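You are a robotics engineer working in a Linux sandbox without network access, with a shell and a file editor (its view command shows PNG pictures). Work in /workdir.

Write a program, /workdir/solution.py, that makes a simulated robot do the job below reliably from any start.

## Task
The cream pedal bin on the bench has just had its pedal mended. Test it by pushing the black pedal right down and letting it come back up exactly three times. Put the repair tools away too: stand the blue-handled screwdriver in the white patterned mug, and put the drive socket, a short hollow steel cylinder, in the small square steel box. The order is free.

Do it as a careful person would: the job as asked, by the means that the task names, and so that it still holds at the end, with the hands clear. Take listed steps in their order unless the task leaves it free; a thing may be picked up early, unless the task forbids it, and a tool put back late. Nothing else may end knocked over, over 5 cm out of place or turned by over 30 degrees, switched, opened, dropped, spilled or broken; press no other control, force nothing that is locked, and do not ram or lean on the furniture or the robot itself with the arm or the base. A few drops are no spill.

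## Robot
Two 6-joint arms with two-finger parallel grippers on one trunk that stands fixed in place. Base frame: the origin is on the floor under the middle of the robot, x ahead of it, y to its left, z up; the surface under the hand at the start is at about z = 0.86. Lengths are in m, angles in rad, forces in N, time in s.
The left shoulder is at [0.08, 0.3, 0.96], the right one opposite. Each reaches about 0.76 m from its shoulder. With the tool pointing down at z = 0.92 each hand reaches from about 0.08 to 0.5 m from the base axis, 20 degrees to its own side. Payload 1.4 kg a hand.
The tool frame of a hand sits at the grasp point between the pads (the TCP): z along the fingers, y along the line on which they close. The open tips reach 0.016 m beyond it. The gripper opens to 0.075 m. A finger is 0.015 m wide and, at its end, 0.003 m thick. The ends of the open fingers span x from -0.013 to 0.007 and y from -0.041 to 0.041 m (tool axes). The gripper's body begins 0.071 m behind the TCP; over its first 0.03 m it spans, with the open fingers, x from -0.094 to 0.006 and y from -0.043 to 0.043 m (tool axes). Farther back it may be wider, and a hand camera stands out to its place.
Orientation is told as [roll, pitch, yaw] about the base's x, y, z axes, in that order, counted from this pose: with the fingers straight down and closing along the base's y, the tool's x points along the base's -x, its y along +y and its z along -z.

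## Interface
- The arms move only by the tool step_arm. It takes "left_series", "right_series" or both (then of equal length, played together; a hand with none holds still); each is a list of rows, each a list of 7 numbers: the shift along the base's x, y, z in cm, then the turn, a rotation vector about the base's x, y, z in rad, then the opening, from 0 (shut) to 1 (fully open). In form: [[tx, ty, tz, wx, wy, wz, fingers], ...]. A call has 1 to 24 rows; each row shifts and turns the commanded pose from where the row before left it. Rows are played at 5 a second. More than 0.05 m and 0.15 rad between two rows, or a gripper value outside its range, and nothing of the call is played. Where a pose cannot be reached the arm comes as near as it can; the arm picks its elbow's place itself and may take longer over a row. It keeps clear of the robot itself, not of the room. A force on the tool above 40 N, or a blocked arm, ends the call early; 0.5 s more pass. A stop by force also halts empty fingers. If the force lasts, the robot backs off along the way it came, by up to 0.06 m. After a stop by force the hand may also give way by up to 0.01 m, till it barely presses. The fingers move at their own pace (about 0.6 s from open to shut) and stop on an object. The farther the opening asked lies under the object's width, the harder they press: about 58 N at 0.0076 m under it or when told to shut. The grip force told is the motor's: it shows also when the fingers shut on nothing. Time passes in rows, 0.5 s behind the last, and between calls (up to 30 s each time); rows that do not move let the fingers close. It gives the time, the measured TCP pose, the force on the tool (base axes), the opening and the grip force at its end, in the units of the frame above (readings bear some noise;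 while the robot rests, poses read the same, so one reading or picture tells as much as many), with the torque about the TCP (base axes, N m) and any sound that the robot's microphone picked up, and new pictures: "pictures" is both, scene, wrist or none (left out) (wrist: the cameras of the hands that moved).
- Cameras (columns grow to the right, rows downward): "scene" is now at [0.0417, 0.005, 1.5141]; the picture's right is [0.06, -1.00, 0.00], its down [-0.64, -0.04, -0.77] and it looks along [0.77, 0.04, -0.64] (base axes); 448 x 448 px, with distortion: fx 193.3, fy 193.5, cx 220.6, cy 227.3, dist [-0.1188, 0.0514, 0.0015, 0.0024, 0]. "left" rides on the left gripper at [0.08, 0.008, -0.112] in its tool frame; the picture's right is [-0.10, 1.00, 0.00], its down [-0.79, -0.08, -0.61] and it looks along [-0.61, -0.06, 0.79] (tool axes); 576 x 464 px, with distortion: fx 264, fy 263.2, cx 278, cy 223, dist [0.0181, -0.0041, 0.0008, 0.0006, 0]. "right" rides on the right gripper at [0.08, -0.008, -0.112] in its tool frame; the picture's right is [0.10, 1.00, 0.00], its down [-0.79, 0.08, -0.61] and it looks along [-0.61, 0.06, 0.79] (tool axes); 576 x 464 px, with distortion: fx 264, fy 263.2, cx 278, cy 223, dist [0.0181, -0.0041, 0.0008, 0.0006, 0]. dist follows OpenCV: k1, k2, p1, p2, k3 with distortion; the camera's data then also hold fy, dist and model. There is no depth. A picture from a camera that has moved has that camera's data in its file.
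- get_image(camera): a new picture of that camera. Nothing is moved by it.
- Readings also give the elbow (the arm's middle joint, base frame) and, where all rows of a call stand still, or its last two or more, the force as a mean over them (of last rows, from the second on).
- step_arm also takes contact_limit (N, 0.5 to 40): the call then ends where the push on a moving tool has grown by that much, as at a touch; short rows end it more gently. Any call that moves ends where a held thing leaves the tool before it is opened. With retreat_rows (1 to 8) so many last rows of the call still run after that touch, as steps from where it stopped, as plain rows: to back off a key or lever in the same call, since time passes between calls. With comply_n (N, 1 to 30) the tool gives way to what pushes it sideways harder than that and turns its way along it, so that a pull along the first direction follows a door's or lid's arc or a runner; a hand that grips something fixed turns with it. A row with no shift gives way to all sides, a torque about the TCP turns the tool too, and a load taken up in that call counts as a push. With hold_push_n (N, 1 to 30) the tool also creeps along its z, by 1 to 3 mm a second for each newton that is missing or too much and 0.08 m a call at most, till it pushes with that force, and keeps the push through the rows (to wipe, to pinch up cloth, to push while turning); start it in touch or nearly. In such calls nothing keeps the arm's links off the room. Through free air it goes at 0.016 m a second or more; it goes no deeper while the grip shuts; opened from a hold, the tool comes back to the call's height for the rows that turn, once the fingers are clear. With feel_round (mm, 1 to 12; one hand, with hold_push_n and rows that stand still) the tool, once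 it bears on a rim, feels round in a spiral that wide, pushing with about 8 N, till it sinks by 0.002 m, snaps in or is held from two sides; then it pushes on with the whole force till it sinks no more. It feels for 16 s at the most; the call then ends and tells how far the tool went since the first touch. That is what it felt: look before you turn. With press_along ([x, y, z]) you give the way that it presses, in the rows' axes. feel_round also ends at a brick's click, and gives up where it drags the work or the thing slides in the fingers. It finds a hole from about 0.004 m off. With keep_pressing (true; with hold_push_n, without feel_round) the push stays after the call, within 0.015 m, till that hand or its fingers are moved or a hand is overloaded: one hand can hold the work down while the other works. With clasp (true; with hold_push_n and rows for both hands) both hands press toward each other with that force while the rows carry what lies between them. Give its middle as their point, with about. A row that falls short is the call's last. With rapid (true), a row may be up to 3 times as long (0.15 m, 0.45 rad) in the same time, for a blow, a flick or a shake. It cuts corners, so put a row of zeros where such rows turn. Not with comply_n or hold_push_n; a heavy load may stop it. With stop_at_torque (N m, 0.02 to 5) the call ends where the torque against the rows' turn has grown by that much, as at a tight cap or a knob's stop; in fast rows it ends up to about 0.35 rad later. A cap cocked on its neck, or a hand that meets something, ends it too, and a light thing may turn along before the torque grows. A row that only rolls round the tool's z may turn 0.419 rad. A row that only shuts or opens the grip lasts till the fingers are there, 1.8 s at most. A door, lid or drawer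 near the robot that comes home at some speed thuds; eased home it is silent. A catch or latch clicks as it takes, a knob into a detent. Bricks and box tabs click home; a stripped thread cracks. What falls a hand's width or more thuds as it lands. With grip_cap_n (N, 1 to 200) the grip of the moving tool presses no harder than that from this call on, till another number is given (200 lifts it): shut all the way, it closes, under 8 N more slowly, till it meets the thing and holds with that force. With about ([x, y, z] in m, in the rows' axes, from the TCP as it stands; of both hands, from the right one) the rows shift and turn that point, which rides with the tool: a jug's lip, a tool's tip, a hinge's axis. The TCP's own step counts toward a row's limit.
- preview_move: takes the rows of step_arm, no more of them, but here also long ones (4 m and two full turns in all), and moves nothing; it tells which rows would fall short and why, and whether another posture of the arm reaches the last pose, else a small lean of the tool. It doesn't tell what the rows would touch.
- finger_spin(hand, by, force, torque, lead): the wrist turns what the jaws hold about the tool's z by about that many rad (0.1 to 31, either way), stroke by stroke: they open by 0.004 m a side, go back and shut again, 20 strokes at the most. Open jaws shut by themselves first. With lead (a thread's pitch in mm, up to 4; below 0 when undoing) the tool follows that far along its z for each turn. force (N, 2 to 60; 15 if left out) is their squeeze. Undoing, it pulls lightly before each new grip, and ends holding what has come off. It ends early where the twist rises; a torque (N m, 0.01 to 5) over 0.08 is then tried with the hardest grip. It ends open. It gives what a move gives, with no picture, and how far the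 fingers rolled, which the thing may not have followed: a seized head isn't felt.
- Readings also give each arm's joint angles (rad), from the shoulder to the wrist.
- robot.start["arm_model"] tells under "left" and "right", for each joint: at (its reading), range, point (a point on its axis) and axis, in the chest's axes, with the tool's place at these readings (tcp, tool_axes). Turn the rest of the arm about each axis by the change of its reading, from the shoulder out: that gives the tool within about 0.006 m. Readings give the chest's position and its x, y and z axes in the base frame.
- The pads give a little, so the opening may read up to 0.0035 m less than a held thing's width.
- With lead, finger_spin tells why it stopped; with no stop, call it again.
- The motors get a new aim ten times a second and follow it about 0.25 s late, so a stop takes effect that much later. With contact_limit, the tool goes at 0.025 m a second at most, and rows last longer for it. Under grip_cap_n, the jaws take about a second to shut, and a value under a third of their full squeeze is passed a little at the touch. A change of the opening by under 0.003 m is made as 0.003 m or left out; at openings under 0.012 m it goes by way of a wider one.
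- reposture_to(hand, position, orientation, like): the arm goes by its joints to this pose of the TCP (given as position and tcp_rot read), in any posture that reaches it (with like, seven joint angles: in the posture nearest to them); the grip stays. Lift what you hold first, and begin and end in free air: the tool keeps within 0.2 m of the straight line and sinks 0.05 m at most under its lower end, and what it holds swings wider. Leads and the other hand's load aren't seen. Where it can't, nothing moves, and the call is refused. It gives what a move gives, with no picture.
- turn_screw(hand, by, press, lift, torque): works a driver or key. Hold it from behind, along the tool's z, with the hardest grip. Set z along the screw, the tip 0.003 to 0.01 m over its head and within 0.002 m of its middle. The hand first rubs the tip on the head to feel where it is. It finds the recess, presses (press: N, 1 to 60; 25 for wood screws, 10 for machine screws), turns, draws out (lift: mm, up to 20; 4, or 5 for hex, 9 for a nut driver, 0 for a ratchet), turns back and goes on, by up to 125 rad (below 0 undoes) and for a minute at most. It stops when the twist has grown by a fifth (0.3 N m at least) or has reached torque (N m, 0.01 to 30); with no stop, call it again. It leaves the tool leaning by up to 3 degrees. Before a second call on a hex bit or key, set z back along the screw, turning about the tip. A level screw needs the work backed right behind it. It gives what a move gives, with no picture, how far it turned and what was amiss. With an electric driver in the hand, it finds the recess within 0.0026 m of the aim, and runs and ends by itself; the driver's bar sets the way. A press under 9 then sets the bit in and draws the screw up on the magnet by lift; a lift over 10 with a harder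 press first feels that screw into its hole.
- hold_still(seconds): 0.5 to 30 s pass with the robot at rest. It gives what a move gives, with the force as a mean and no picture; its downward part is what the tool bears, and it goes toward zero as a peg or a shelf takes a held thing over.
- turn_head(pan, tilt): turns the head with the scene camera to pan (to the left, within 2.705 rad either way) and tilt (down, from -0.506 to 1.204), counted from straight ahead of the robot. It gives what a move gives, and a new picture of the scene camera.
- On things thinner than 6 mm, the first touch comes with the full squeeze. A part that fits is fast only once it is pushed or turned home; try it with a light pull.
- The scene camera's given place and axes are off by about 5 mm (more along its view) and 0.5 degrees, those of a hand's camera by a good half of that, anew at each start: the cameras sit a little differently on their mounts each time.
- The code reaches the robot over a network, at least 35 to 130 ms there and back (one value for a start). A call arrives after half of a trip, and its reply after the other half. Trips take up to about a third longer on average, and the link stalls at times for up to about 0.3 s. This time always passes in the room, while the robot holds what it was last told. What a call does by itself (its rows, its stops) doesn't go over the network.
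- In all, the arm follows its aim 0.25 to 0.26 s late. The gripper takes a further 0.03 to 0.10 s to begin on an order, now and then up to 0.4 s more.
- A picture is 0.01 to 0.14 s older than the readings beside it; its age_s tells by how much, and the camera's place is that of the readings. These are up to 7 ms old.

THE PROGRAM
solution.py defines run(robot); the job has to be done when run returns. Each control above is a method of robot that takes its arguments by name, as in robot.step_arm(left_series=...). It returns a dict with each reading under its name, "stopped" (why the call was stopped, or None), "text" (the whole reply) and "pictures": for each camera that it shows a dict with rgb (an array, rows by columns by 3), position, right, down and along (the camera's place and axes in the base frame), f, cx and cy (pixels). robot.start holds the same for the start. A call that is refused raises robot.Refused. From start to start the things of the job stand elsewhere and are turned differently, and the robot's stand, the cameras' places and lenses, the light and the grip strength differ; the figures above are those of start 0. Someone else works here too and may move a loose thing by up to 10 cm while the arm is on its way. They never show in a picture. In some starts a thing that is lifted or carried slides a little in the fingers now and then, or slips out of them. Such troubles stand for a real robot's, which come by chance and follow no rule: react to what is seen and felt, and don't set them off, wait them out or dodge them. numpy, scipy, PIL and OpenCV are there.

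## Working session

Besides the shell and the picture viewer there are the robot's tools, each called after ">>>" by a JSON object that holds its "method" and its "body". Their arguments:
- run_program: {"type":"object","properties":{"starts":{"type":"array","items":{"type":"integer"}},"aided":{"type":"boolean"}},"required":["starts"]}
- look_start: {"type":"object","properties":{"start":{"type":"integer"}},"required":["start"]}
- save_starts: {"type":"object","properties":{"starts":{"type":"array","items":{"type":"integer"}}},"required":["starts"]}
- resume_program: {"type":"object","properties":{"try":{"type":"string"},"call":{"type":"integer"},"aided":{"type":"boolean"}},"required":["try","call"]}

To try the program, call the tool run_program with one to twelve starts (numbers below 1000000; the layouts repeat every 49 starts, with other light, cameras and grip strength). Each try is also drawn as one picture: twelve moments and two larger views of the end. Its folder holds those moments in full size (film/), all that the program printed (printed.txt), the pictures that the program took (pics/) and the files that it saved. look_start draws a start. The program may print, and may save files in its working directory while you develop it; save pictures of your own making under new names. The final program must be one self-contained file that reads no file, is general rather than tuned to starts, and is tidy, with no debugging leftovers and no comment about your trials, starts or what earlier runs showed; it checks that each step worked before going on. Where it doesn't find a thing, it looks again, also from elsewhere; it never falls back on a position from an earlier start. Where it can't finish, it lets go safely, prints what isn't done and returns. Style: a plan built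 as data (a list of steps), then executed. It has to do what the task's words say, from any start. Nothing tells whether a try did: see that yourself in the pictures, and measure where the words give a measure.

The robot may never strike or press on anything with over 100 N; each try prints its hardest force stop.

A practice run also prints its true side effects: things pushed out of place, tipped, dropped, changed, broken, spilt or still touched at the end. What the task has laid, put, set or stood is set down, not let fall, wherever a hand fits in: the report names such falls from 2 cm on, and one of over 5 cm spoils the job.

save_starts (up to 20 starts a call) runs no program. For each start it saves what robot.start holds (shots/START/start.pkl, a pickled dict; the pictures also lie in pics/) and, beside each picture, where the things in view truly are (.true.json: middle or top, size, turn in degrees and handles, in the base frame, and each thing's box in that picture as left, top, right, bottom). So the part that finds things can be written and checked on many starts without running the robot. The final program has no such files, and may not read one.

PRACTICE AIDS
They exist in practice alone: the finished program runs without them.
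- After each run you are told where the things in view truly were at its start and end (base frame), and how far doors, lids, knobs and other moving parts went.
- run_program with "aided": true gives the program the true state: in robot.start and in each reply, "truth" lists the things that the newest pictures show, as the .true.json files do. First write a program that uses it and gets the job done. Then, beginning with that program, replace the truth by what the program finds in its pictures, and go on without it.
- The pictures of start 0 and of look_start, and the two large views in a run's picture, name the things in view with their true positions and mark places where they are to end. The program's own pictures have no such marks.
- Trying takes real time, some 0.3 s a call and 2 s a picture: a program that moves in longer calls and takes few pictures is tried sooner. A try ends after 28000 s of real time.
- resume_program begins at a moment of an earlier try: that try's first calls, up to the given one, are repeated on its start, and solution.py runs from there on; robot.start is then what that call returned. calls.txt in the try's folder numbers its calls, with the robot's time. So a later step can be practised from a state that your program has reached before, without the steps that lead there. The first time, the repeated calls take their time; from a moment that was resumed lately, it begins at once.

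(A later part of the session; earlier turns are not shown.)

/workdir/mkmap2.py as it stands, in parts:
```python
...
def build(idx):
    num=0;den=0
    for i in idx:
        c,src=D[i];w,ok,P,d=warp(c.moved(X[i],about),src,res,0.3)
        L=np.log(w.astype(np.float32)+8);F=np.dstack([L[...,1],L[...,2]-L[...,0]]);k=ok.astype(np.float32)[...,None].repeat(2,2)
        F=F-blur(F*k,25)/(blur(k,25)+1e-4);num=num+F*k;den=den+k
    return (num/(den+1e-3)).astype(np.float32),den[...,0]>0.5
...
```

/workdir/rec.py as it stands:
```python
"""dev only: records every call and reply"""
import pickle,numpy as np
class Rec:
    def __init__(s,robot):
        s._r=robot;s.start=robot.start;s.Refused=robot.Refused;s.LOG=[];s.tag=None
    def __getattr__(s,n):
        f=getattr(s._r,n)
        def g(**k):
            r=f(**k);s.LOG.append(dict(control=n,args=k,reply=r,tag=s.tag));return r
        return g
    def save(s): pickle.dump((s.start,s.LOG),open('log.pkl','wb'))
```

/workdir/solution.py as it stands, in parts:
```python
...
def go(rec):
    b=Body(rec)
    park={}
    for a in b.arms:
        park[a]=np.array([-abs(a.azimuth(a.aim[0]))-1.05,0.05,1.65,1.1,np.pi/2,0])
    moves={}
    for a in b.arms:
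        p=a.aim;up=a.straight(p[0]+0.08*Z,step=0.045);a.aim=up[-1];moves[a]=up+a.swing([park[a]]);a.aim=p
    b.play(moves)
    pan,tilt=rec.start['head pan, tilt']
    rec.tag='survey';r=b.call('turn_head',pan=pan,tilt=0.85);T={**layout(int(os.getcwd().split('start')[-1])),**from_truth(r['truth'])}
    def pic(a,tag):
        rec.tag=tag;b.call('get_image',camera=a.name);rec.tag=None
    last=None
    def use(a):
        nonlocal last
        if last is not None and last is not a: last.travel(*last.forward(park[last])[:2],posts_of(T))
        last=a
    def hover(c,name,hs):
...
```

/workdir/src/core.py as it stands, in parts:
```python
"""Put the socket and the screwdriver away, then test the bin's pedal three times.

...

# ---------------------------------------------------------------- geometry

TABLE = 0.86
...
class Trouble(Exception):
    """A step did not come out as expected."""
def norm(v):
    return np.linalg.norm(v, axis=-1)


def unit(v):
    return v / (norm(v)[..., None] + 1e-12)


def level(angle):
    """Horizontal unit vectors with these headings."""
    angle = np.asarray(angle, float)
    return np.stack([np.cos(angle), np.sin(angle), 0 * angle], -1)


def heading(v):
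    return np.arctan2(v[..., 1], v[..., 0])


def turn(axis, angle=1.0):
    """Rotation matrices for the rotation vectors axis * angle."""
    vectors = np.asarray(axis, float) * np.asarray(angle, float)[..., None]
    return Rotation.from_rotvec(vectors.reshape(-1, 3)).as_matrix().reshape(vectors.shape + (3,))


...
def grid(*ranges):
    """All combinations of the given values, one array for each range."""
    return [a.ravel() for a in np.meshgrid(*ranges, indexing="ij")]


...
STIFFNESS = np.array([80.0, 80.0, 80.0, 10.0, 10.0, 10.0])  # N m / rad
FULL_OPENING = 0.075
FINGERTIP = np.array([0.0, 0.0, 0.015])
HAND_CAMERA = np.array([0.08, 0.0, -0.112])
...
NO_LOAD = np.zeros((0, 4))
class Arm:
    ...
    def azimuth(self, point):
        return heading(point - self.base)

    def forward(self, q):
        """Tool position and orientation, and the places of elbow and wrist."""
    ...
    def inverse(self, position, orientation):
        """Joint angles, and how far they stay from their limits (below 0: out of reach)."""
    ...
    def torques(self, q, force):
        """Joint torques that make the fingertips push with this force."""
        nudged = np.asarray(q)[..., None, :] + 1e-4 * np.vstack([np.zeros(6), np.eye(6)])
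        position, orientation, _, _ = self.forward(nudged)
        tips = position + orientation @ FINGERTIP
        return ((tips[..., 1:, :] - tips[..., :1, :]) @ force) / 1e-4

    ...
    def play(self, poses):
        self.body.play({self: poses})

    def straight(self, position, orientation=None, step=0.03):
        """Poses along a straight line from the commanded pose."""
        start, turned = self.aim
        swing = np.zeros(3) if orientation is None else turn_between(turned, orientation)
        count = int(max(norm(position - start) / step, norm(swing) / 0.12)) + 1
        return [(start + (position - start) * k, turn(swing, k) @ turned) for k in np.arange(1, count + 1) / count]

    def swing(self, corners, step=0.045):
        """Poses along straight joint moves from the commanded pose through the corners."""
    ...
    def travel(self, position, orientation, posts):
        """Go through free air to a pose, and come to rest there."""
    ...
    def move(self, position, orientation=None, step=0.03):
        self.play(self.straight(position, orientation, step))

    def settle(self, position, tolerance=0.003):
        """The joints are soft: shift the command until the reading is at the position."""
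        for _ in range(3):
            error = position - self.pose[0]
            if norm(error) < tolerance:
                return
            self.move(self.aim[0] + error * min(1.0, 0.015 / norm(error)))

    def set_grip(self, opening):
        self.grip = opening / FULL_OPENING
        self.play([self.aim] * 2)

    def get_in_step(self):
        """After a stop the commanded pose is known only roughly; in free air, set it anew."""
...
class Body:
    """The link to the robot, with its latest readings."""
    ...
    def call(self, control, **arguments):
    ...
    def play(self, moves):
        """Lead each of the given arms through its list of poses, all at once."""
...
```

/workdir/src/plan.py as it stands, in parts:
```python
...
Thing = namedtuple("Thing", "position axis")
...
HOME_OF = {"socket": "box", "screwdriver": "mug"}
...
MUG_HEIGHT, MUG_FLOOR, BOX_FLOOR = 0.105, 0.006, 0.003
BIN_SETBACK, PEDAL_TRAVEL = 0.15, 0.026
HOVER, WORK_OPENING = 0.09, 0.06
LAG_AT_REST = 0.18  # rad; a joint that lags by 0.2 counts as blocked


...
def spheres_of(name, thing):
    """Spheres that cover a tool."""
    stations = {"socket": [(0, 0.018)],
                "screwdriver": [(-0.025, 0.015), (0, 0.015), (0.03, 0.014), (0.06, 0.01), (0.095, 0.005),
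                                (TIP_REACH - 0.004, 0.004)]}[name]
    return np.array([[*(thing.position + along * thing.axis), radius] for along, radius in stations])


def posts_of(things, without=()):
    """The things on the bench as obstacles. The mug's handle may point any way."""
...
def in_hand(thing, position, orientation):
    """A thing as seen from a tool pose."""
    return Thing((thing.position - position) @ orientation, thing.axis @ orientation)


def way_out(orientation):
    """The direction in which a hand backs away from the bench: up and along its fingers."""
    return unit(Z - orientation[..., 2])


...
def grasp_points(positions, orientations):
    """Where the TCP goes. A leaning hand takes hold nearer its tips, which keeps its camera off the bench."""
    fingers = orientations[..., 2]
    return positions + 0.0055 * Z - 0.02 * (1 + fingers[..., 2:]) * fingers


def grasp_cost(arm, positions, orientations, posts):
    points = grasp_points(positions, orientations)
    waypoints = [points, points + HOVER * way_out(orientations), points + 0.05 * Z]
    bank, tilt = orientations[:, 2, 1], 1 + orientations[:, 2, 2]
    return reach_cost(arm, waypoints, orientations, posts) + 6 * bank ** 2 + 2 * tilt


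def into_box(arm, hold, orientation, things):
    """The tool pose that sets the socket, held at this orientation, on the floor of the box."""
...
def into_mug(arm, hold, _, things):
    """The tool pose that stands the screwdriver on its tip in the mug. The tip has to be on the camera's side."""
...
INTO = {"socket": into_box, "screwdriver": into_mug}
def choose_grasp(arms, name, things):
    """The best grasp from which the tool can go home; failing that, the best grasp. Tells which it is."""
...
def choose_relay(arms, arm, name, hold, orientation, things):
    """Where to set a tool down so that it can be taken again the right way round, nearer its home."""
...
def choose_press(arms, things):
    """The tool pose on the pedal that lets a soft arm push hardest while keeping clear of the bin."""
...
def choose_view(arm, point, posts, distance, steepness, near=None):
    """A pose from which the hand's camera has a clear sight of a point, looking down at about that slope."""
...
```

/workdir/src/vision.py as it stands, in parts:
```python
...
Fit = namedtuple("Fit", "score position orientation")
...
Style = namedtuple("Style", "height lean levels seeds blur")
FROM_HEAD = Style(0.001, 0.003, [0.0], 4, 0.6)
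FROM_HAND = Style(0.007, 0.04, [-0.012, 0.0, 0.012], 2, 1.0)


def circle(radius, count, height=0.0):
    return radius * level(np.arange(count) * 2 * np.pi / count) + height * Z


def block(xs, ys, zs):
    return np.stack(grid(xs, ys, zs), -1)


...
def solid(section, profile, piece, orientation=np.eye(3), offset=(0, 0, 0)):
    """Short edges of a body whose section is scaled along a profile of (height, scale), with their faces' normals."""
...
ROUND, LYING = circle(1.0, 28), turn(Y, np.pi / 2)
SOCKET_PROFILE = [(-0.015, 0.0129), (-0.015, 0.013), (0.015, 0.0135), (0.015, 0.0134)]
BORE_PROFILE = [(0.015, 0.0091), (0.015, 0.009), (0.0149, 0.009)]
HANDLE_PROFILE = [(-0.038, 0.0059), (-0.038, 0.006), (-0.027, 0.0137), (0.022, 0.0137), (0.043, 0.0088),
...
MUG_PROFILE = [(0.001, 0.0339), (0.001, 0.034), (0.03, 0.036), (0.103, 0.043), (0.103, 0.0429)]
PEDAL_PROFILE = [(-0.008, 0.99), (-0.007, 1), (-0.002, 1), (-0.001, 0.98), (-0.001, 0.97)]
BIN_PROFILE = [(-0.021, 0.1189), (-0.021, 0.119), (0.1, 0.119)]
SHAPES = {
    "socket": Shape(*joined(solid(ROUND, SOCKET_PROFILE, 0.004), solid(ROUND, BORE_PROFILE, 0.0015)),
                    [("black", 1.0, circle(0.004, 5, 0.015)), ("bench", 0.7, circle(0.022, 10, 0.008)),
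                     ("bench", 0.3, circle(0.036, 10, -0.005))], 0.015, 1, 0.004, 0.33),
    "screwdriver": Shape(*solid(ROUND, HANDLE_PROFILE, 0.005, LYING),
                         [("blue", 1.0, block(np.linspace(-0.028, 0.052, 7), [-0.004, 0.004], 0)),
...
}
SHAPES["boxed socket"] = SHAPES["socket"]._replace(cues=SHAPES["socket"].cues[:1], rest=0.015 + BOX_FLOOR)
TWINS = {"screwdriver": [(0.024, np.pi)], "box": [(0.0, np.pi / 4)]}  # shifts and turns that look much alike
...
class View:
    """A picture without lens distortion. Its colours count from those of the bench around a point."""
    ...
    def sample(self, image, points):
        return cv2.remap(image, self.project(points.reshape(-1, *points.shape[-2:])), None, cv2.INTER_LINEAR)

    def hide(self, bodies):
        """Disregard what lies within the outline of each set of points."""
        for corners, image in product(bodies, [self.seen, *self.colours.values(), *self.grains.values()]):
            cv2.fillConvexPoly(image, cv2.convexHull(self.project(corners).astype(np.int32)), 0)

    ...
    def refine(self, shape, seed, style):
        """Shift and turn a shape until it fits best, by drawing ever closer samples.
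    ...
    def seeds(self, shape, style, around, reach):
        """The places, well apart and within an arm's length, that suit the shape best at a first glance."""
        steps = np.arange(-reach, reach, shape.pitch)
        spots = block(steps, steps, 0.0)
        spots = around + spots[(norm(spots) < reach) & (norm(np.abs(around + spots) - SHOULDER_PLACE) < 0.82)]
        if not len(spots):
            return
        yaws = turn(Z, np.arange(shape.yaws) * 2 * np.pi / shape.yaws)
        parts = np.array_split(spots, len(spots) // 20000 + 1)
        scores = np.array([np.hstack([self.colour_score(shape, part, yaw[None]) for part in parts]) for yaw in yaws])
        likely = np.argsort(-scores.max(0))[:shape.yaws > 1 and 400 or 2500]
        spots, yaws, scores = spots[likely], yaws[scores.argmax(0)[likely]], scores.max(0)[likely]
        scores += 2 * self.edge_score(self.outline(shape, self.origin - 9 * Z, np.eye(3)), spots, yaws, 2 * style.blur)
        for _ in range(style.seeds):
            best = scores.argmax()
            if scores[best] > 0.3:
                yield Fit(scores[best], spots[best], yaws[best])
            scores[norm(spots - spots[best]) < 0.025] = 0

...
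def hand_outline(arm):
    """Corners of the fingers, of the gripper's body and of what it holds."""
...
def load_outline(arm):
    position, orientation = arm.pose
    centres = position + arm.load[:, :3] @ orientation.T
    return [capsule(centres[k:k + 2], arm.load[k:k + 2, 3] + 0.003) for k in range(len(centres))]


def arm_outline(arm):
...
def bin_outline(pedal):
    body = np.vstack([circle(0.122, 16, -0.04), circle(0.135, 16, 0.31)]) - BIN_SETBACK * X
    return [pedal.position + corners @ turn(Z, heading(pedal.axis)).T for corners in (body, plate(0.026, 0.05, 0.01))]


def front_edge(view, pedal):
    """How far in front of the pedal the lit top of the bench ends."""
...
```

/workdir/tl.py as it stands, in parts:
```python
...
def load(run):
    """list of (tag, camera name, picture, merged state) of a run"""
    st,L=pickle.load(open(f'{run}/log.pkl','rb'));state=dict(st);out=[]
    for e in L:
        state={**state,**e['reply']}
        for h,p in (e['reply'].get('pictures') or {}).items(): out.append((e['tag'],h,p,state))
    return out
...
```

View /workdir/viz/m.png

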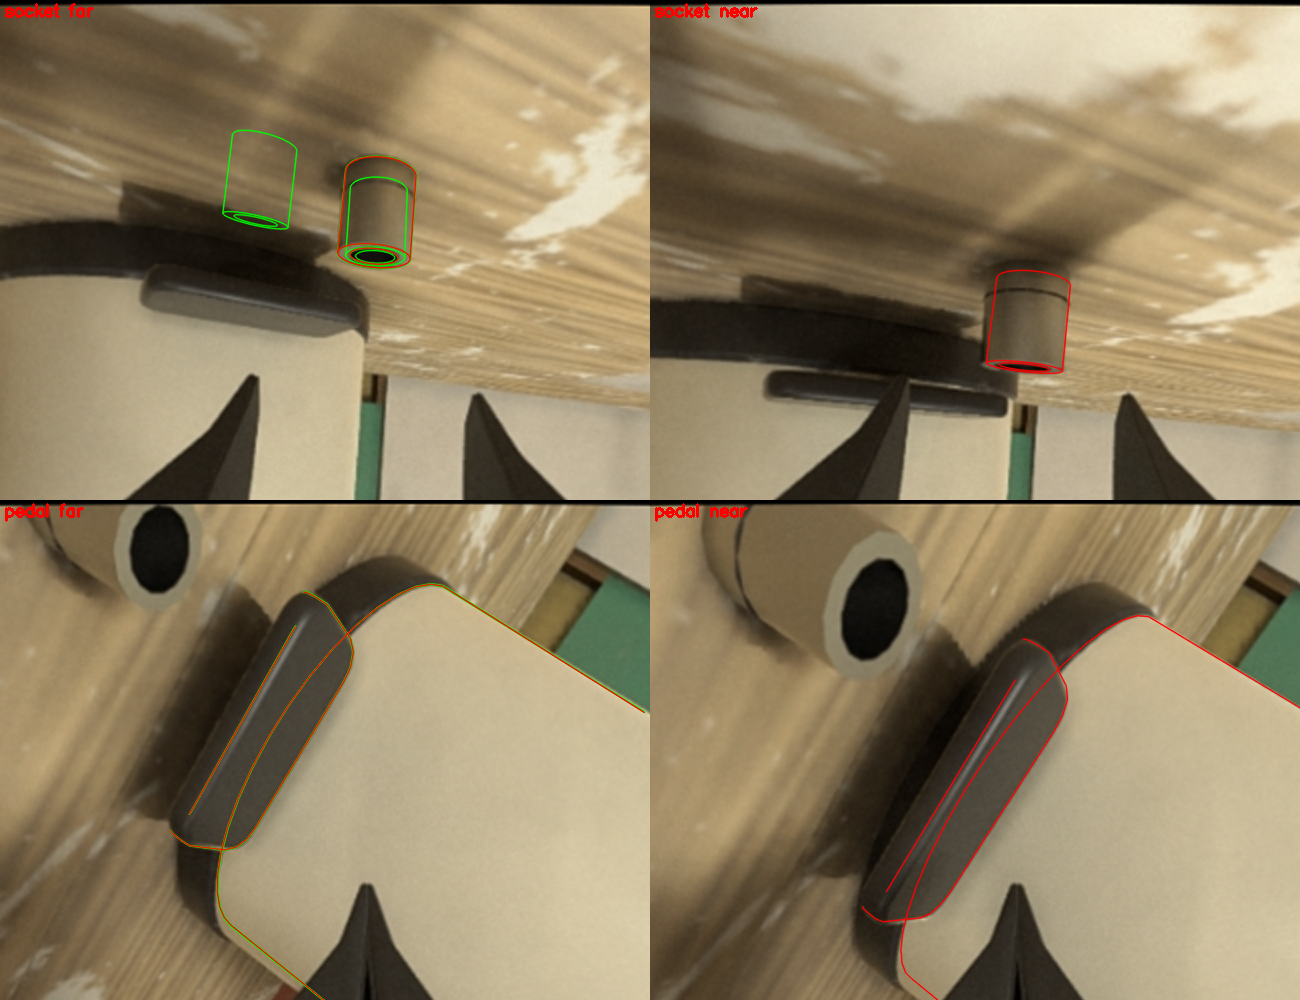

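```bash
cd /workdir && python - <<'E'
s=open('src/vision.py').read()
s=s.replace("BORE_PROFILE =","GROOVE_PROFILE = [(-0.0075, 0.0131), (-0.0075, 0.0132), (-0.0074, 0.0132)]\nBORE_PROFILE =")
s=s.replace("solid(ROUND, SOCKET_PROFILE, 0.004), solid(ROUND, BORE_PROFILE, 0.0015)),","solid(ROUND, SOCKET_PROFILE, 0.002), solid(ROUND, GROOVE_PROFILE, 0.004),\n                            solid(ROUND, BORE_PROFILE, 0.001)),")
s=s.replace("[(-0.008, 0.99), (-0.007, 1), (-0.002, 1), (-0.001, 0.98), (-0.001, 0.97)]","[(-0.01, 0.96), (-0.01, 0.97), (-0.007, 1.01), (-0.003, 1.01), (0, 0.95), (0, 0.9)]")
s=s.replace("[:shape.yaws > 1 and 400 or 2500]","[:400 if shape.yaws > 1 else 2500]")
s=s.replace('''FROM_HAND = Style(0.007, 0.04, [-0.012, 0.0, 0.012], 2, 1.0)
''','''FROM_HAND = Style(0.007, 0.04, [-0.012, 0.0, 0.012], 2, 1.0)
FOLLOWING = Style(0.003, 0.02, [], 0, 1.0)
IN_HAND = Style(0.005, 0.08, [], 0, 1.0)
''')
open('src/vision.py','w').write(s)
E
cat > src/job.py <<'E'
from vision import *  # dev

# ---------------------------------------------------------------- the job

THINGS = ["pedal", "mug", "screwdriver", "box", "socket"]
HEAD_TILT = 0.85
NEAR = 0.04


def thing_of(name, fit):
    if name == "mug":
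        return Thing(fit.position + MUG_HEIGHT * (fit.orientation[:, 2] - Z), Z)
    return Thing(fit.position, Z if name == "socket" else level(heading(fit.orientation[:, 0])))


def on_bench(name, thing):
    """The thing at the height at which it must really rest."""
    return Thing(np.r_[thing.position[:2], TABLE + SHAPES[name].rest], thing.axis)


class Job:
    def __init__(self, robot):
        self.body = Body(robot)
        self.arms = self.body.arms
        self.pan = self.body.state["head pan, tilt"][0]
        self.things, self.lost, self.edge = {}, set(THINGS), None
        self.holds = {}  # arm: name of the tool, and where it lies in the tool frame
        self.parks = {arm: np.array([-abs(arm.azimuth(arm.aim[0])) - 1.05, 0.05, 1.65, 1.1, np.pi / 2, 0])
                      for arm in self.arms}
        self.stowed, self.presses = set(), 0

    # ---- looking

    def picture(self, camera):
        return self.body.call("get_image", camera=camera)["pictures"][camera]

    def head_view(self):
        hidden = [part for arm in self.arms for part in arm_outline(arm)]
        return View(self.picture("scene"), 0.55 * level(self.pan), 0.35, hidden)

    def hand_view(self, arm, point):
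        return View(self.picture(arm.name), point, 0.1, hand_outline(arm) + load_outline(arm))

    def glance(self):
        """Place the things on the bench anew from a head picture. One that an arm hides keeps its place."""
        view = self.head_view()
        for name in THINGS:
            if name in self.stowed or any(name == held for held, _ in self.holds.values()):
                continue
            shape, fits = SHAPES[name], []
            known = name not in self.lost
            if known:
                place = on_bench(name, self.things[name])
                covered = view.sample(view.seen, place.position + shape.edges[:, 0] @ turn(Z, heading(place.axis)).T)
                fits = view.fits(name, FROM_HEAD, place.position, 0.13)
            if not known or covered.mean() > 0.9:
                if not fits or fits[0].score < shape.good:
                    fits = view.fits(name, FROM_HEAD, 0.55 * level(self.pan) + (TABLE + shape.rest) * Z, 0.6)
                if fits and fits[0].score >= shape.good:
                    self.things[name] = on_bench(name, thing_of(name, fits[0]))
                    self.lost.discard(name)
                else:
                    self.lost.add(name)
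                note("glance", name, fits[0] if fits else None)  # dev
            if name == "pedal" and name in self.things:
                pedal = self.things[name]
                self.edge = self.edge or front_edge(view, pedal)
                beyond = block([self.edge, self.edge + 0.35], [-0.7, 0.7], -shape.rest) @ turn(Z, heading(pedal.axis)).T
                view.hide(bin_outline(pedal) + [pedal.position + beyond])

    def spot(self, view, name, hint=None):
        """Find a thing in a hand's picture: where it was just seen, or else around its known place."""
        shape, expected = SHAPES[name], self.things[name]
        fit = hint and view.refine(shape, hint, FOLLOWING)
        if not fit or fit.score < max(shape.good, 0.6 * hint.score):
            hint = hint or Fit(0, expected.position, turn(Z, heading(expected.axis)))
            fit = view.fits(name, FROM_HAND, hint.position, 0.13, hint)[0]
        note("spot", name, fit)  # dev
        if fit.score < shape.good:
            raise Trouble(f"the hand's camera does not see the {name}")
        self.things[name] = on_bench(name, thing_of(name, fit))
        return fit

    def survey(self):
        self.body.call("turn_head", pan=self.pan, tilt=HEAD_TILT)
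        self.glance()
        if self.lost:
            raise Trouble(f"not found: {', '.join(sorted(self.lost))}")

    # ---- moving

    def posts(self):
        return posts_of(self.things, self.stowed | {name for name, _ in self.holds.values()})

    def raise_hands(self):
        """Lift both hands from where they start, and swing them out of the head's view."""
        for arm in self.arms:
            arm.get_in_step()
        self.body.play({arm: arm.straight(arm.aim[0] + 0.08 * Z, step=0.045) for arm in self.arms})
        self.body.play({arm: arm.swing([self.parks[arm]]) for arm in self.arms})

    def park(self, keep=None):
        for arm in self.arms:
            position, orientation = arm.forward(self.parks[arm])[:2]
            if arm is not keep and norm(arm.aim[0] - position) > 0.03:
                arm.travel(position, orientation, self.posts())

    def close_in(self, name, choice):
        """Come near a pose that was planned for a thing, looking at the thing from two distances.
        Gives the pose that goes with the thing as the hand sees it; None if the plan no longer fits."""
        _, arm, position, orientation = choice
        planned, fit = self.things[name], None
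        self.park(keep=arm)
        for distance in (HOVER, NEAR):
            camera = position + orientation @ HAND_CAMERA - planned.position
            while unit(camera + distance * way_out(orientation))[2] < 0.33 and distance < HOVER:
                distance += 0.01
            if fit:
                arm.glide(position + distance * way_out(orientation), orientation)
            else:
                arm.travel(position + distance * way_out(orientation), orientation, self.posts())
            fit = self.spot(self.hand_view(arm, planned.position), name, fit)
            seen = thing_of(name, fit)
            spin = heading(turn(Z, -heading(planned.axis)) @ seen.axis) if name == "screwdriver" else 0.0
            if norm((seen.position - planned.position)[:2]) > 0.03 or abs(spin) > 0.25:
                arm.move(arm.aim[0] + (HOVER - distance) * way_out(orientation))
                return None
            position = seen.position + turn(Z, spin) @ (choice.position - planned.position)
            orientation = turn(Z, spin) @ choice.orientation
        return position, orientation

    def approach(self, name, choose):
        """Plan a pose at a thing and come near it; plan anew whenever the thing turns out to be elsewhere."""
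        self.glance()
        if name in self.lost:
            raise Trouble(f"the {name} is not to be seen")
        for _ in range(4):
            choice = choose()
            if not np.isfinite(choice.cost):
                raise Trouble(f"no hand can work at the {name}")
            note("choice", name, choice)  # dev
            pose = self.close_in(name, choice)
            if pose:
                return choice.arm, *pose
        raise Trouble(f"the {name} is not seen at any one place")

    # ---- the tools

    def pick_up(self, name):
        def choose():
            choice, self.direct = choose_grasp(self.arms, name, self.things)
            choice.arm.grip = WORK_OPENING / FULL_OPENING
            return choice

        arm, position, orientation = self.approach(name, choose)
        arm.glide(position, orientation, step=0.01)
        arm.settle(position, across=Z)
        hold = in_hand(Thing(grasp_centre(position, orientation), self.things[name].axis), *arm.pose)
        note("grasp", name, position, arm.pose[0], arm.aim[0])  # dev
        arm.set_grip(0.0)
        if not 0.015 < arm.opening < 0.034:
            arm.set_grip(WORK_OPENING)
            raise Trouble(f"the fingers did not get the {name}")
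        hold = Thing(hold.position * [1, 0, 1], unit(hold.axis * [1, 0, 1]))
        self.holds[arm], arm.load = (name, hold), spheres_of(name, hold)
        arm.grasp_height = arm.pose[0][2]
        arm.move(arm.aim[0] + 0.045 * Z, step=0.015)
        return arm

    def let_go(self, arm, opening):
        del self.holds[arm]
        arm.load = NO_LOAD
        arm.set_grip(opening)

    def set_down(self, arm, goal):
        """Set what is held on the bench at this tool pose."""
        name, hold = self.holds[arm]
        arm.travel(goal.position + 0.035 * Z, goal.orientation, self.posts())
        arm.lower(goal.position, -Z, 0.02)
        position, orientation = arm.pose
        axis = Z if name == "socket" else level(heading(orientation @ hold.axis))
        self.things[name] = on_bench(name, Thing(position + orientation @ hold.position, axis))
        self.let_go(arm, 0.05)
        arm.move(arm.aim[0] + HOVER * way_out(orientation), step=0.02)

    def put_in_box(self, arm):
        _, hold = self.holds[arm]
        upright = arm.aim[1]
        _, position, orientation = self.approach("box", lambda: into_box(arm, hold, upright, self.things))
        arm.glide(position + 0.032 * Z, orientation)
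        arm.settle(position, across=Z)
        if arm.lower(position, -Z, 0.006) > 0.012:
            raise Trouble("the socket stops short of the box's floor")
        self.let_go(arm, 0.037)
        arm.move(arm.aim[0] + 0.035 * Z, step=0.012)
        arm.glide(position + HOVER * way_out(orientation), orientation)
        view = self.hand_view(arm, position)
        box = self.spot(view, "box")
        fits = view.fits("boxed socket", FOLLOWING._replace(levels=[0.0], seeds=3), box.position + 0.018 * Z, 0.028)
        note("boxed", fits[:1])  # dev
        if not fits or fits[0].score < 0.25:
            raise Trouble("the socket is not seen in the box")

    def stand_in_mug(self, arm):
        self.glance()
        for _ in range(3):
            mug, goal = self.things["mug"], into_mug(arm, self.holds[arm][1], None, self.things)
            if not np.isfinite(goal.cost):
                raise Trouble("the screwdriver cannot be stood in the mug from this grasp")
            lookout = choose_view(arm, mug.position + 0.07 * Z, self.posts(), 0.2, 0.5,
                                  goal._replace(position=goal.position + 0.12 * Z))
            arm.travel(lookout.position, lookout.orientation, self.posts())
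            self.measure_hold(arm, mug.position)
            seen = thing_of("mug", self.spot(self.hand_view(arm, mug.position), "mug"))
            if norm((seen.position - mug.position)[:2]) < 0.04:
                break
        goal = into_mug(arm, self.holds[arm][1], None, self.things)
        note("choice", "mug", goal)  # dev
        if not np.isfinite(goal.cost):
            raise Trouble("the screwdriver cannot be stood in the mug from this grasp")
        position, down = goal.position + (seen.position[2] - TABLE) * Z, goal.orientation @ self.holds[arm][1].axis
        arm.travel(position - 0.135 * down, goal.orientation, self.posts())
        arm.glide(position - 0.12 * down, goal.orientation)
        arm.settle(position, across=down)
        self.picture("scene")  # dev
        if arm.lower(position, down, 0.015) > 0.025:
            raise Trouble("the screwdriver stops short of the mug's floor")
        self.picture("scene"), self.picture(arm.name)  # dev
        self.let_go(arm, WORK_OPENING)
        arm.move(arm.aim[0] - 0.07 * goal.orientation[:, 2] + 0.02 * Z, step=0.015)
        self.picture("scene"), self.picture(arm.name)  # dev

    def measure_hold(self, arm, around):
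        """See how the screwdriver lies in the fingers now."""
        name, hold = self.holds[arm]
        position, orientation = arm.pose
        view = View(self.picture(arm.name), around, 0.1, hand_outline(arm))
        lying = Rotation.align_vectors([orientation @ hold.axis], [X])[0].as_matrix()
        fit = view.refine(SHAPES[name], Fit(0, position + orientation @ hold.position, lying), IN_HAND)
        seen = in_hand(Thing(fit.position, fit.orientation[:, 0]), position, orientation)
        note("hold", fit.score, hold, seen)  # dev
        if fit.score > 0.25:
            self.holds[arm], arm.load = (name, seen), spheres_of(name, seen)

    def put_away(self, name):
        for _ in range(3):
            arm = next((arm for arm, (held, _) in self.holds.items() if held == name), None) or self.pick_up(name)
            hold = self.holds[arm][1]
            if self.direct and np.isfinite(INTO[name](arm, hold, arm.aim[1], self.things).cost):
                {"socket": self.put_in_box, "screwdriver": self.stand_in_mug}[name](arm)
                self.stowed.add(name)
                return
            relay = choose_relay(self.arms, arm, name, hold, arm.aim[1], self.things)
            note("choice", "relay", relay)  # dev
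            if not np.isfinite(relay.cost):
                break
            self.set_down(arm, relay)
        raise Trouble(f"no hand can bring the {name} to the {HOME_OF[name]}")

    # ---- the pedal

    def lid_open(self):
        """Whether the head sees the bin's dark mouth in place of its lid."""
        view, pedal = self.head_view(), self.things["pedal"]
        mouth = pedal.position - BIN_SETBACK * pedal.axis + circle(0.05, 12, 0.29)
        light = np.median(view.sample(view.tones, mouth)[..., 0])
        note("lid", light)  # dev
        return light < -0.2

    def press_pedal(self):
        def choose():
            choice = choose_press(self.arms, self.things)
            choice.arm.grip = 0.0
            return choice

        arm, position, orientation = self.approach("pedal", choose)
        arm.glide(position + 0.012 * Z, orientation, step=0.012)
        arm.settle(position, across=Z)
        arm.lower(position - 0.004 * Z, -Z, 0.006)
        touch, resting = arm.pose, arm.aim
        self.body.sounds = ""
        bias = arm.inverse(*resting)[0] - arm.inverse(*touch)[0]
        force, sunk = 8.0, 0.0
        try:
            for _ in range(16):
                q = arm.inverse(touch[0] - sunk * Z, touch[1])[0]
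                lags, most = arm.lags_for(q, force)
                arm.play(arm.swing([q + lags], 0.02))
                tip = arm.pose[0] + arm.pose[1] @ FINGERTIP - touch[0] - touch[1] @ FINGERTIP
                note("push", force, most, lags, tip, self.body.sounds)  # dev
                sinking, sunk = -tip[2] - sunk, -tip[2]
                if sinking < 0.002 and sunk > 0.024:
                    break
                if sinking < 0.004:
                    force = min(force + 2.5, most)
            opened = self.lid_open()
        finally:
            self.presses += "click" in self.body.sounds
        arm.play(arm.swing([arm.inverse(touch[0] + 0.004 * Z, touch[1])[0]], 0.008))
        arm.glide(position + NEAR * way_out(orientation), orientation)
        note("released", self.body.sounds)  # dev
        if self.lid_open():
            raise Trouble("the lid has not come down")

    # ---- running the plan

    def recover(self):
        """After a trouble: note what has left the fingers, back away from the bench and clear the view."""
        for arm in self.arms:
            if arm in self.holds and arm.opening < 0.012:
                name, hold = self.holds[arm]
                position, orientation = arm.pose
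                self.things[name] = on_bench(name, Thing(position + orientation @ hold.position, self.things[name].axis))
                self.lost.add(name)
                self.let_go(arm, 0.0)
            if norm(arm.aim[0] - arm.forward(self.parks[arm])[0]) > 0.03:
                arm.move(arm.aim[0] + (0.06 * Z if arm in self.holds else 0.07 * way_out(arm.aim[1])), step=0.02)
            arm.get_in_step()
        self.park(keep=next(iter(self.holds), None))

    def attempt(self, step):
        for _ in range(step.tries):
            try:
                step.action(self, *step.arguments)
                return True
            except Trouble as trouble:
                print(f"{step.words}: {trouble}")
            try:
                self.recover()
            except Trouble as trouble:
                print(f"backing away: {trouble}")
        return False


Step = namedtuple("Step", "words action arguments tries")

PLAN = [
    Step("clear the view", Job.raise_hands, (), 1),
    Step("find the things", Job.survey, (), 2),
    Step("put the socket in the box", Job.put_away, ("socket",), 3),
    Step("stand the screwdriver in the mug", Job.put_away, ("screwdriver",), 3),
    Step("first press of the pedal", Job.press_pedal, (), 1),
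    Step("second press of the pedal", Job.press_pedal, (), 1),
    Step("third press of the pedal", Job.press_pedal, (), 1),
    Step("take the hands away", Job.park, (), 2),
]


def run(robot):
    job = Job(robot)
    undone = [step.words for step in PLAN if not job.attempt(step)]
    print("Not done: " + "; ".join(undone) if undone else "All done.")
E
python - <<'E'
s=open('/workdir/src/core.py').read()
old=s[s.index("    def settle(self"):s.index("    def set_grip")]
new='''    def glide(self, position, orientation, step=0.02):
        """Go straight to a pose nearby. The joints are soft, so the command keeps its lead over the reading."""
        poses = self.straight(position + self.aim[0] - self.pose[0], orientation, step)
        self.play(poses + poses[-1:])

    def settle(self, position, across):
        """Shift the command until the reading lies on the line through a position along `across`."""
        for _ in range(2):
            error = np.cross(across, np.cross(position - self.pose[0], across))
            if norm(error) > 0.003:
                self.move(self.aim[0] + error * min(1.0, 0.015 / norm(error)))

    def lower(self, goal, down, doubt):
        """Go down toward a goal that is known to within `doubt` until the tool stops following, and ease off.
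        Gives how far short of the goal it stopped."""
        lost = 0.0
        while (goal - self.pose[0]) @ down > -0.02 - doubt:
            before = self.pose[0]
            stride = np.clip((goal - before) @ down - doubt, 0.006, 0.03)
            self.move(self.aim[0] + stride * down, step=max(stride / 3.9, 0.0035))
            missed = stride - (self.pose[0] - before) @ down
            lost = lost + missed if missed > 0.002 else 0.0
            note("lower", stride, missed, (goal - self.pose[0]) @ down)  # dev
            if lost > 0.009:
                self.move(self.aim[0] - (lost - 0.002) * down)
                return (goal - self.pose[0]) @ down
        raise Trouble(f"the {self.name} hand meets nothing where it should")

    def lags_for(self, q, force):
        """How far the command must lead each joint to push down with a force, and the most that can be had.
        Leaning the push forward spares the weak wrist; it leans no more than it must."""
        slopes, headings = grid(np.linspace(0.1, 0.45, 8), np.arange(0, 2 * np.pi, 0.2))
        pushes = slopes[:, None] * level(headings) - Z
        lags = (self.torques(q, pushes.T) / STIFFNESS[:, None]).T
        most = LAG_AT_REST / np.abs(lags).max(1)
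        best = np.argmin(slopes + 0.02 * force / most + np.maximum(force - most, 0))
        return lags[best] * min(force, most[best]), most.max()

'''
s=s.replace(old,new)
s=s.replace("FULL_OPENING = 0.075\n","LAG_AT_REST = 0.175  # rad; a joint that lags by 0.2 counts as blocked\nFULL_OPENING = 0.075\n")
s=s.replace("# ---------------------------------------------------------------- geometry\n","NOTES = []  # dev\ndef note(*a): NOTES.append((len(REC.LOG), a))  # dev\n# ---------------------------------------------------------------- geometry\n")
open('/workdir/src/core.py','w').write(s)
s=open('/workdir/src/plan.py').read()
s=s.replace("LAG_AT_REST = 0.18  # rad; a joint that lags by 0.2 counts as blocked\n","")
s=s.replace('''def grasp_cost(''','''def grasp_centre(points, orientations):
    return points - grasp_points(np.zeros(3), orientations)


def grasp_cost(''')
open('/workdir/src/plan.py','w').write(s)
E
cat > build.py <<'E'
"""python build.py [dev]: join src/ into solution.py"""
import sys,re
dev='dev' in sys.argv
out=''
for n in ['core','plan','vision','job']:
    s=open(f'/workdir/src/{n}.py').read()
    s=re.sub(r'^from \w+ import \*  # dev\n','',s)
    out+=s+'\n'
if not dev: out=''.join(l for l in out.splitlines(True) if not l.rstrip().endswith('# dev'))
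out=out.rstrip()+'\n'
if dev:
    out+='''

import pickle
class Rec:
    def __init__(s,robot):
        s._r=robot;s.start=robot.start;s.Refused=robot.Refused;s.LOG=[]
    def __getattr__(s,n):
        f=getattr(s._r,n)
        def g(**k):
            r=f(**k);s.LOG.append(dict(control=n,args=k,reply=r,tag=None));return r
        return g
def plain(x):
    if isinstance(x,Arm): return x.name
    if isinstance(x,(tuple,list)): return [plain(v) for v in x]
    return x
real_run=run
def run(robot):
    global REC
    REC=Rec(robot)
    try: real_run(REC)
    finally:
        pickle.dump((REC.start,REC.LOG),open('log.pkl','wb'));pickle.dump(plain(NOTES),open('notes.pkl','wb'))
'''
    import os
    if os.path.exists('/workdir/src/extra.py'): out+=open('/workdir/src/extra.py').read()
open('/workdir/solution.py','w').write(out)
compile(out,'solution.py','exec');print(len(out.splitlines()),'lines')
E
python build.py dev && python -c "import solution" && python /tmp/ew.py | grep -E "socket|pedal"
```

```text
1174 lines
26 socket far        score 0.57 next 0.12 ncc 0.66 err [-2.   0.3  1.3] up [ 1.3 -1.2] read dz 4.9 0.6s
26 socket near       score 0.56 next 0.12 ncc 0.63 err [ 1.9  0.3 -3.6] up [ 3.3 -0.5] read dz 0.2 0.6s
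26 pedal far         score 0.49 next 0.00 ncc 0.95 err [-1.2  1.1  3.4] up [ 3.  -1.3] read dz 6.0 0.4s
26 pedal near        score 0.34 next 0.16 ncc 0.93 err [-1.4  1.1  4.8] up [2.5 0.9] read dz 6.2 0.4s
27 socket far        score 0.61 next 0.08 ncc 0.79 err [ 1.8 -0.2 -1.4] up [-0.1 -0.3] read dz -2.7 0.6s
27 socket near       score 0.60 next 0.09 ncc 0.79 err [1.  0.  0.1] up [-0.2  0.4] read dz -1.5 0.6s
27 pedal far         score 0.46 next 0.00 ncc 0.90 err [3.1 0.4 0.4] up [ 2.8 -1.5] read dz -3.3 0.4s
27 pedal near        score 0.38 next 0.00 ncc 0.91 err [ 4.2  0.6 -0.9] up [ 1.9 -2.9] read dz -3.7 0.4s
19 socket far        score 0.54 next 0.44 ncc 0.85 err [-0.8 -0.7  0.8] up [3.1 0.6] read dz 13.3 0.6s
19 socket near       score 0.38 next 0.35 ncc 0.90 err [-18.9 -86.8  -0.7] up [9.7 7.5] read dz 10.0 0.6s
19 pedal far         score 0.42 next 0.00 ncc 0.65 err [-1.4  2.7  2.4] up [ 0.9 -1.5] read dz 13.5 0.4s
19 pedal near        score 0.30 next 0.27 ncc 0.15 err [ 59.5 -11.4 -28.9] up [4.7 2.5] read dz -27.4 0.4s
32 socket far        score 0.60 next 0.06 ncc 0.75 err [  5.5   6.1 -14.2] up [3.  1.2] read dz -5.1 0.6s
32 socket near       score 0.64 next 0.09 ncc 0.57 err [ 2.9  2.7 -5.4] up [ 0.5 -3.1] read dz 1.2 0.6s
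32 pedal far         score 0.25 next 0.16 ncc 0.85 err [ 2.2 -0.9 -1.5] up [ 0.1 -0.8] read dz -2.9 0.4s
32 pedal near        score 0.20 next 0.12 ncc 0.86 err [ 1.4  0.8 -0.2] up [-0.1 -1.4] read dz -1.4 0.4s
```

>>> {"method": "run_program", "body": {"starts": [32], "aided": true}}

```text
start 32: the program ran to its end; ended at 155 s after 115 calls; force stops 0; side effects: none; picture: runs/017_start32/film.png
truly, at the start (base frame, m): pedal middle [0.6, 0.004, 0.899], turned to -0.0 degrees (shut 0.0, open 6.0); 70 mm blue screwdriver middle [0.433, 0.204, 0.873], turned -94.0 degrees; 19 mm drive socket middle [0.412, 0.006, 0.875], turned 36.0 degrees; steel back box top [0.488, -0.201, 0.863], turned -8.0 degrees; steel back box middle [0.488, -0.201, 0.872], turned -8.0 degrees; patterned mug middle [0.535, 0.294, 0.913], turned 96.0 degrees; voltage pen middle [0.661, -0.334, 0.87], turned 85.0 degrees; stud finder middle [0.51, 0.57, 0.874], turned -80.0 degrees
truly, at the end (base frame, m): pedal middle [0.6, 0.004, 0.899], turned to -0.0 degrees (shut 0.0, open 6.0); 70 mm blue screwdriver middle [0.524, 0.276, 0.943], turned -25.0 degrees; 19 mm drive socket middle [0.493, -0.21, 0.879], turned 13.0 degrees; steel back box top [0.491, -0.203, 0.863], turned -9.0 degrees; stud finder middle [0.51, 0.57, 0.874], turned -80.0 degrees; extractor nozzle middle [0.451, 0.877, 0.889], turned 1.0 degrees
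truly, parts that move: pedal turns from 0 (shut) to 6 (open) degrees: -0 at the start, -0 to -0 on the way, -0 at the end; pedal bin lid turns from 0 (shut) to 94 (open) degrees: -0 at the start, -0 to -0 on the way, -0 at the end; stud finder switch turns from 0 (shut) to 40 (open) degrees: -0 at the start, -0 to -0 on the way, -0 at the end; voltage pen switch turns from 0 (shut) to 40 (open) degrees: -0 at the start, -0 to -0 on the way, -0 at the end
first press of the pedal: stopped in row 1 (left hand): the arm was blocked (hand on something outside); the commanded pose is now the measured one
second press of the pedal: stopped in row 1 (left hand): the arm was blocked (hand on something outside); the commanded pose is now the measured one
third press of the pedal: stopped in row 1 (left hand): the arm was blocked (hand on something outside); the commanded pose is now the measured one
Not done: first press of the pedal; second press of the pedal; third press of the pedal
```

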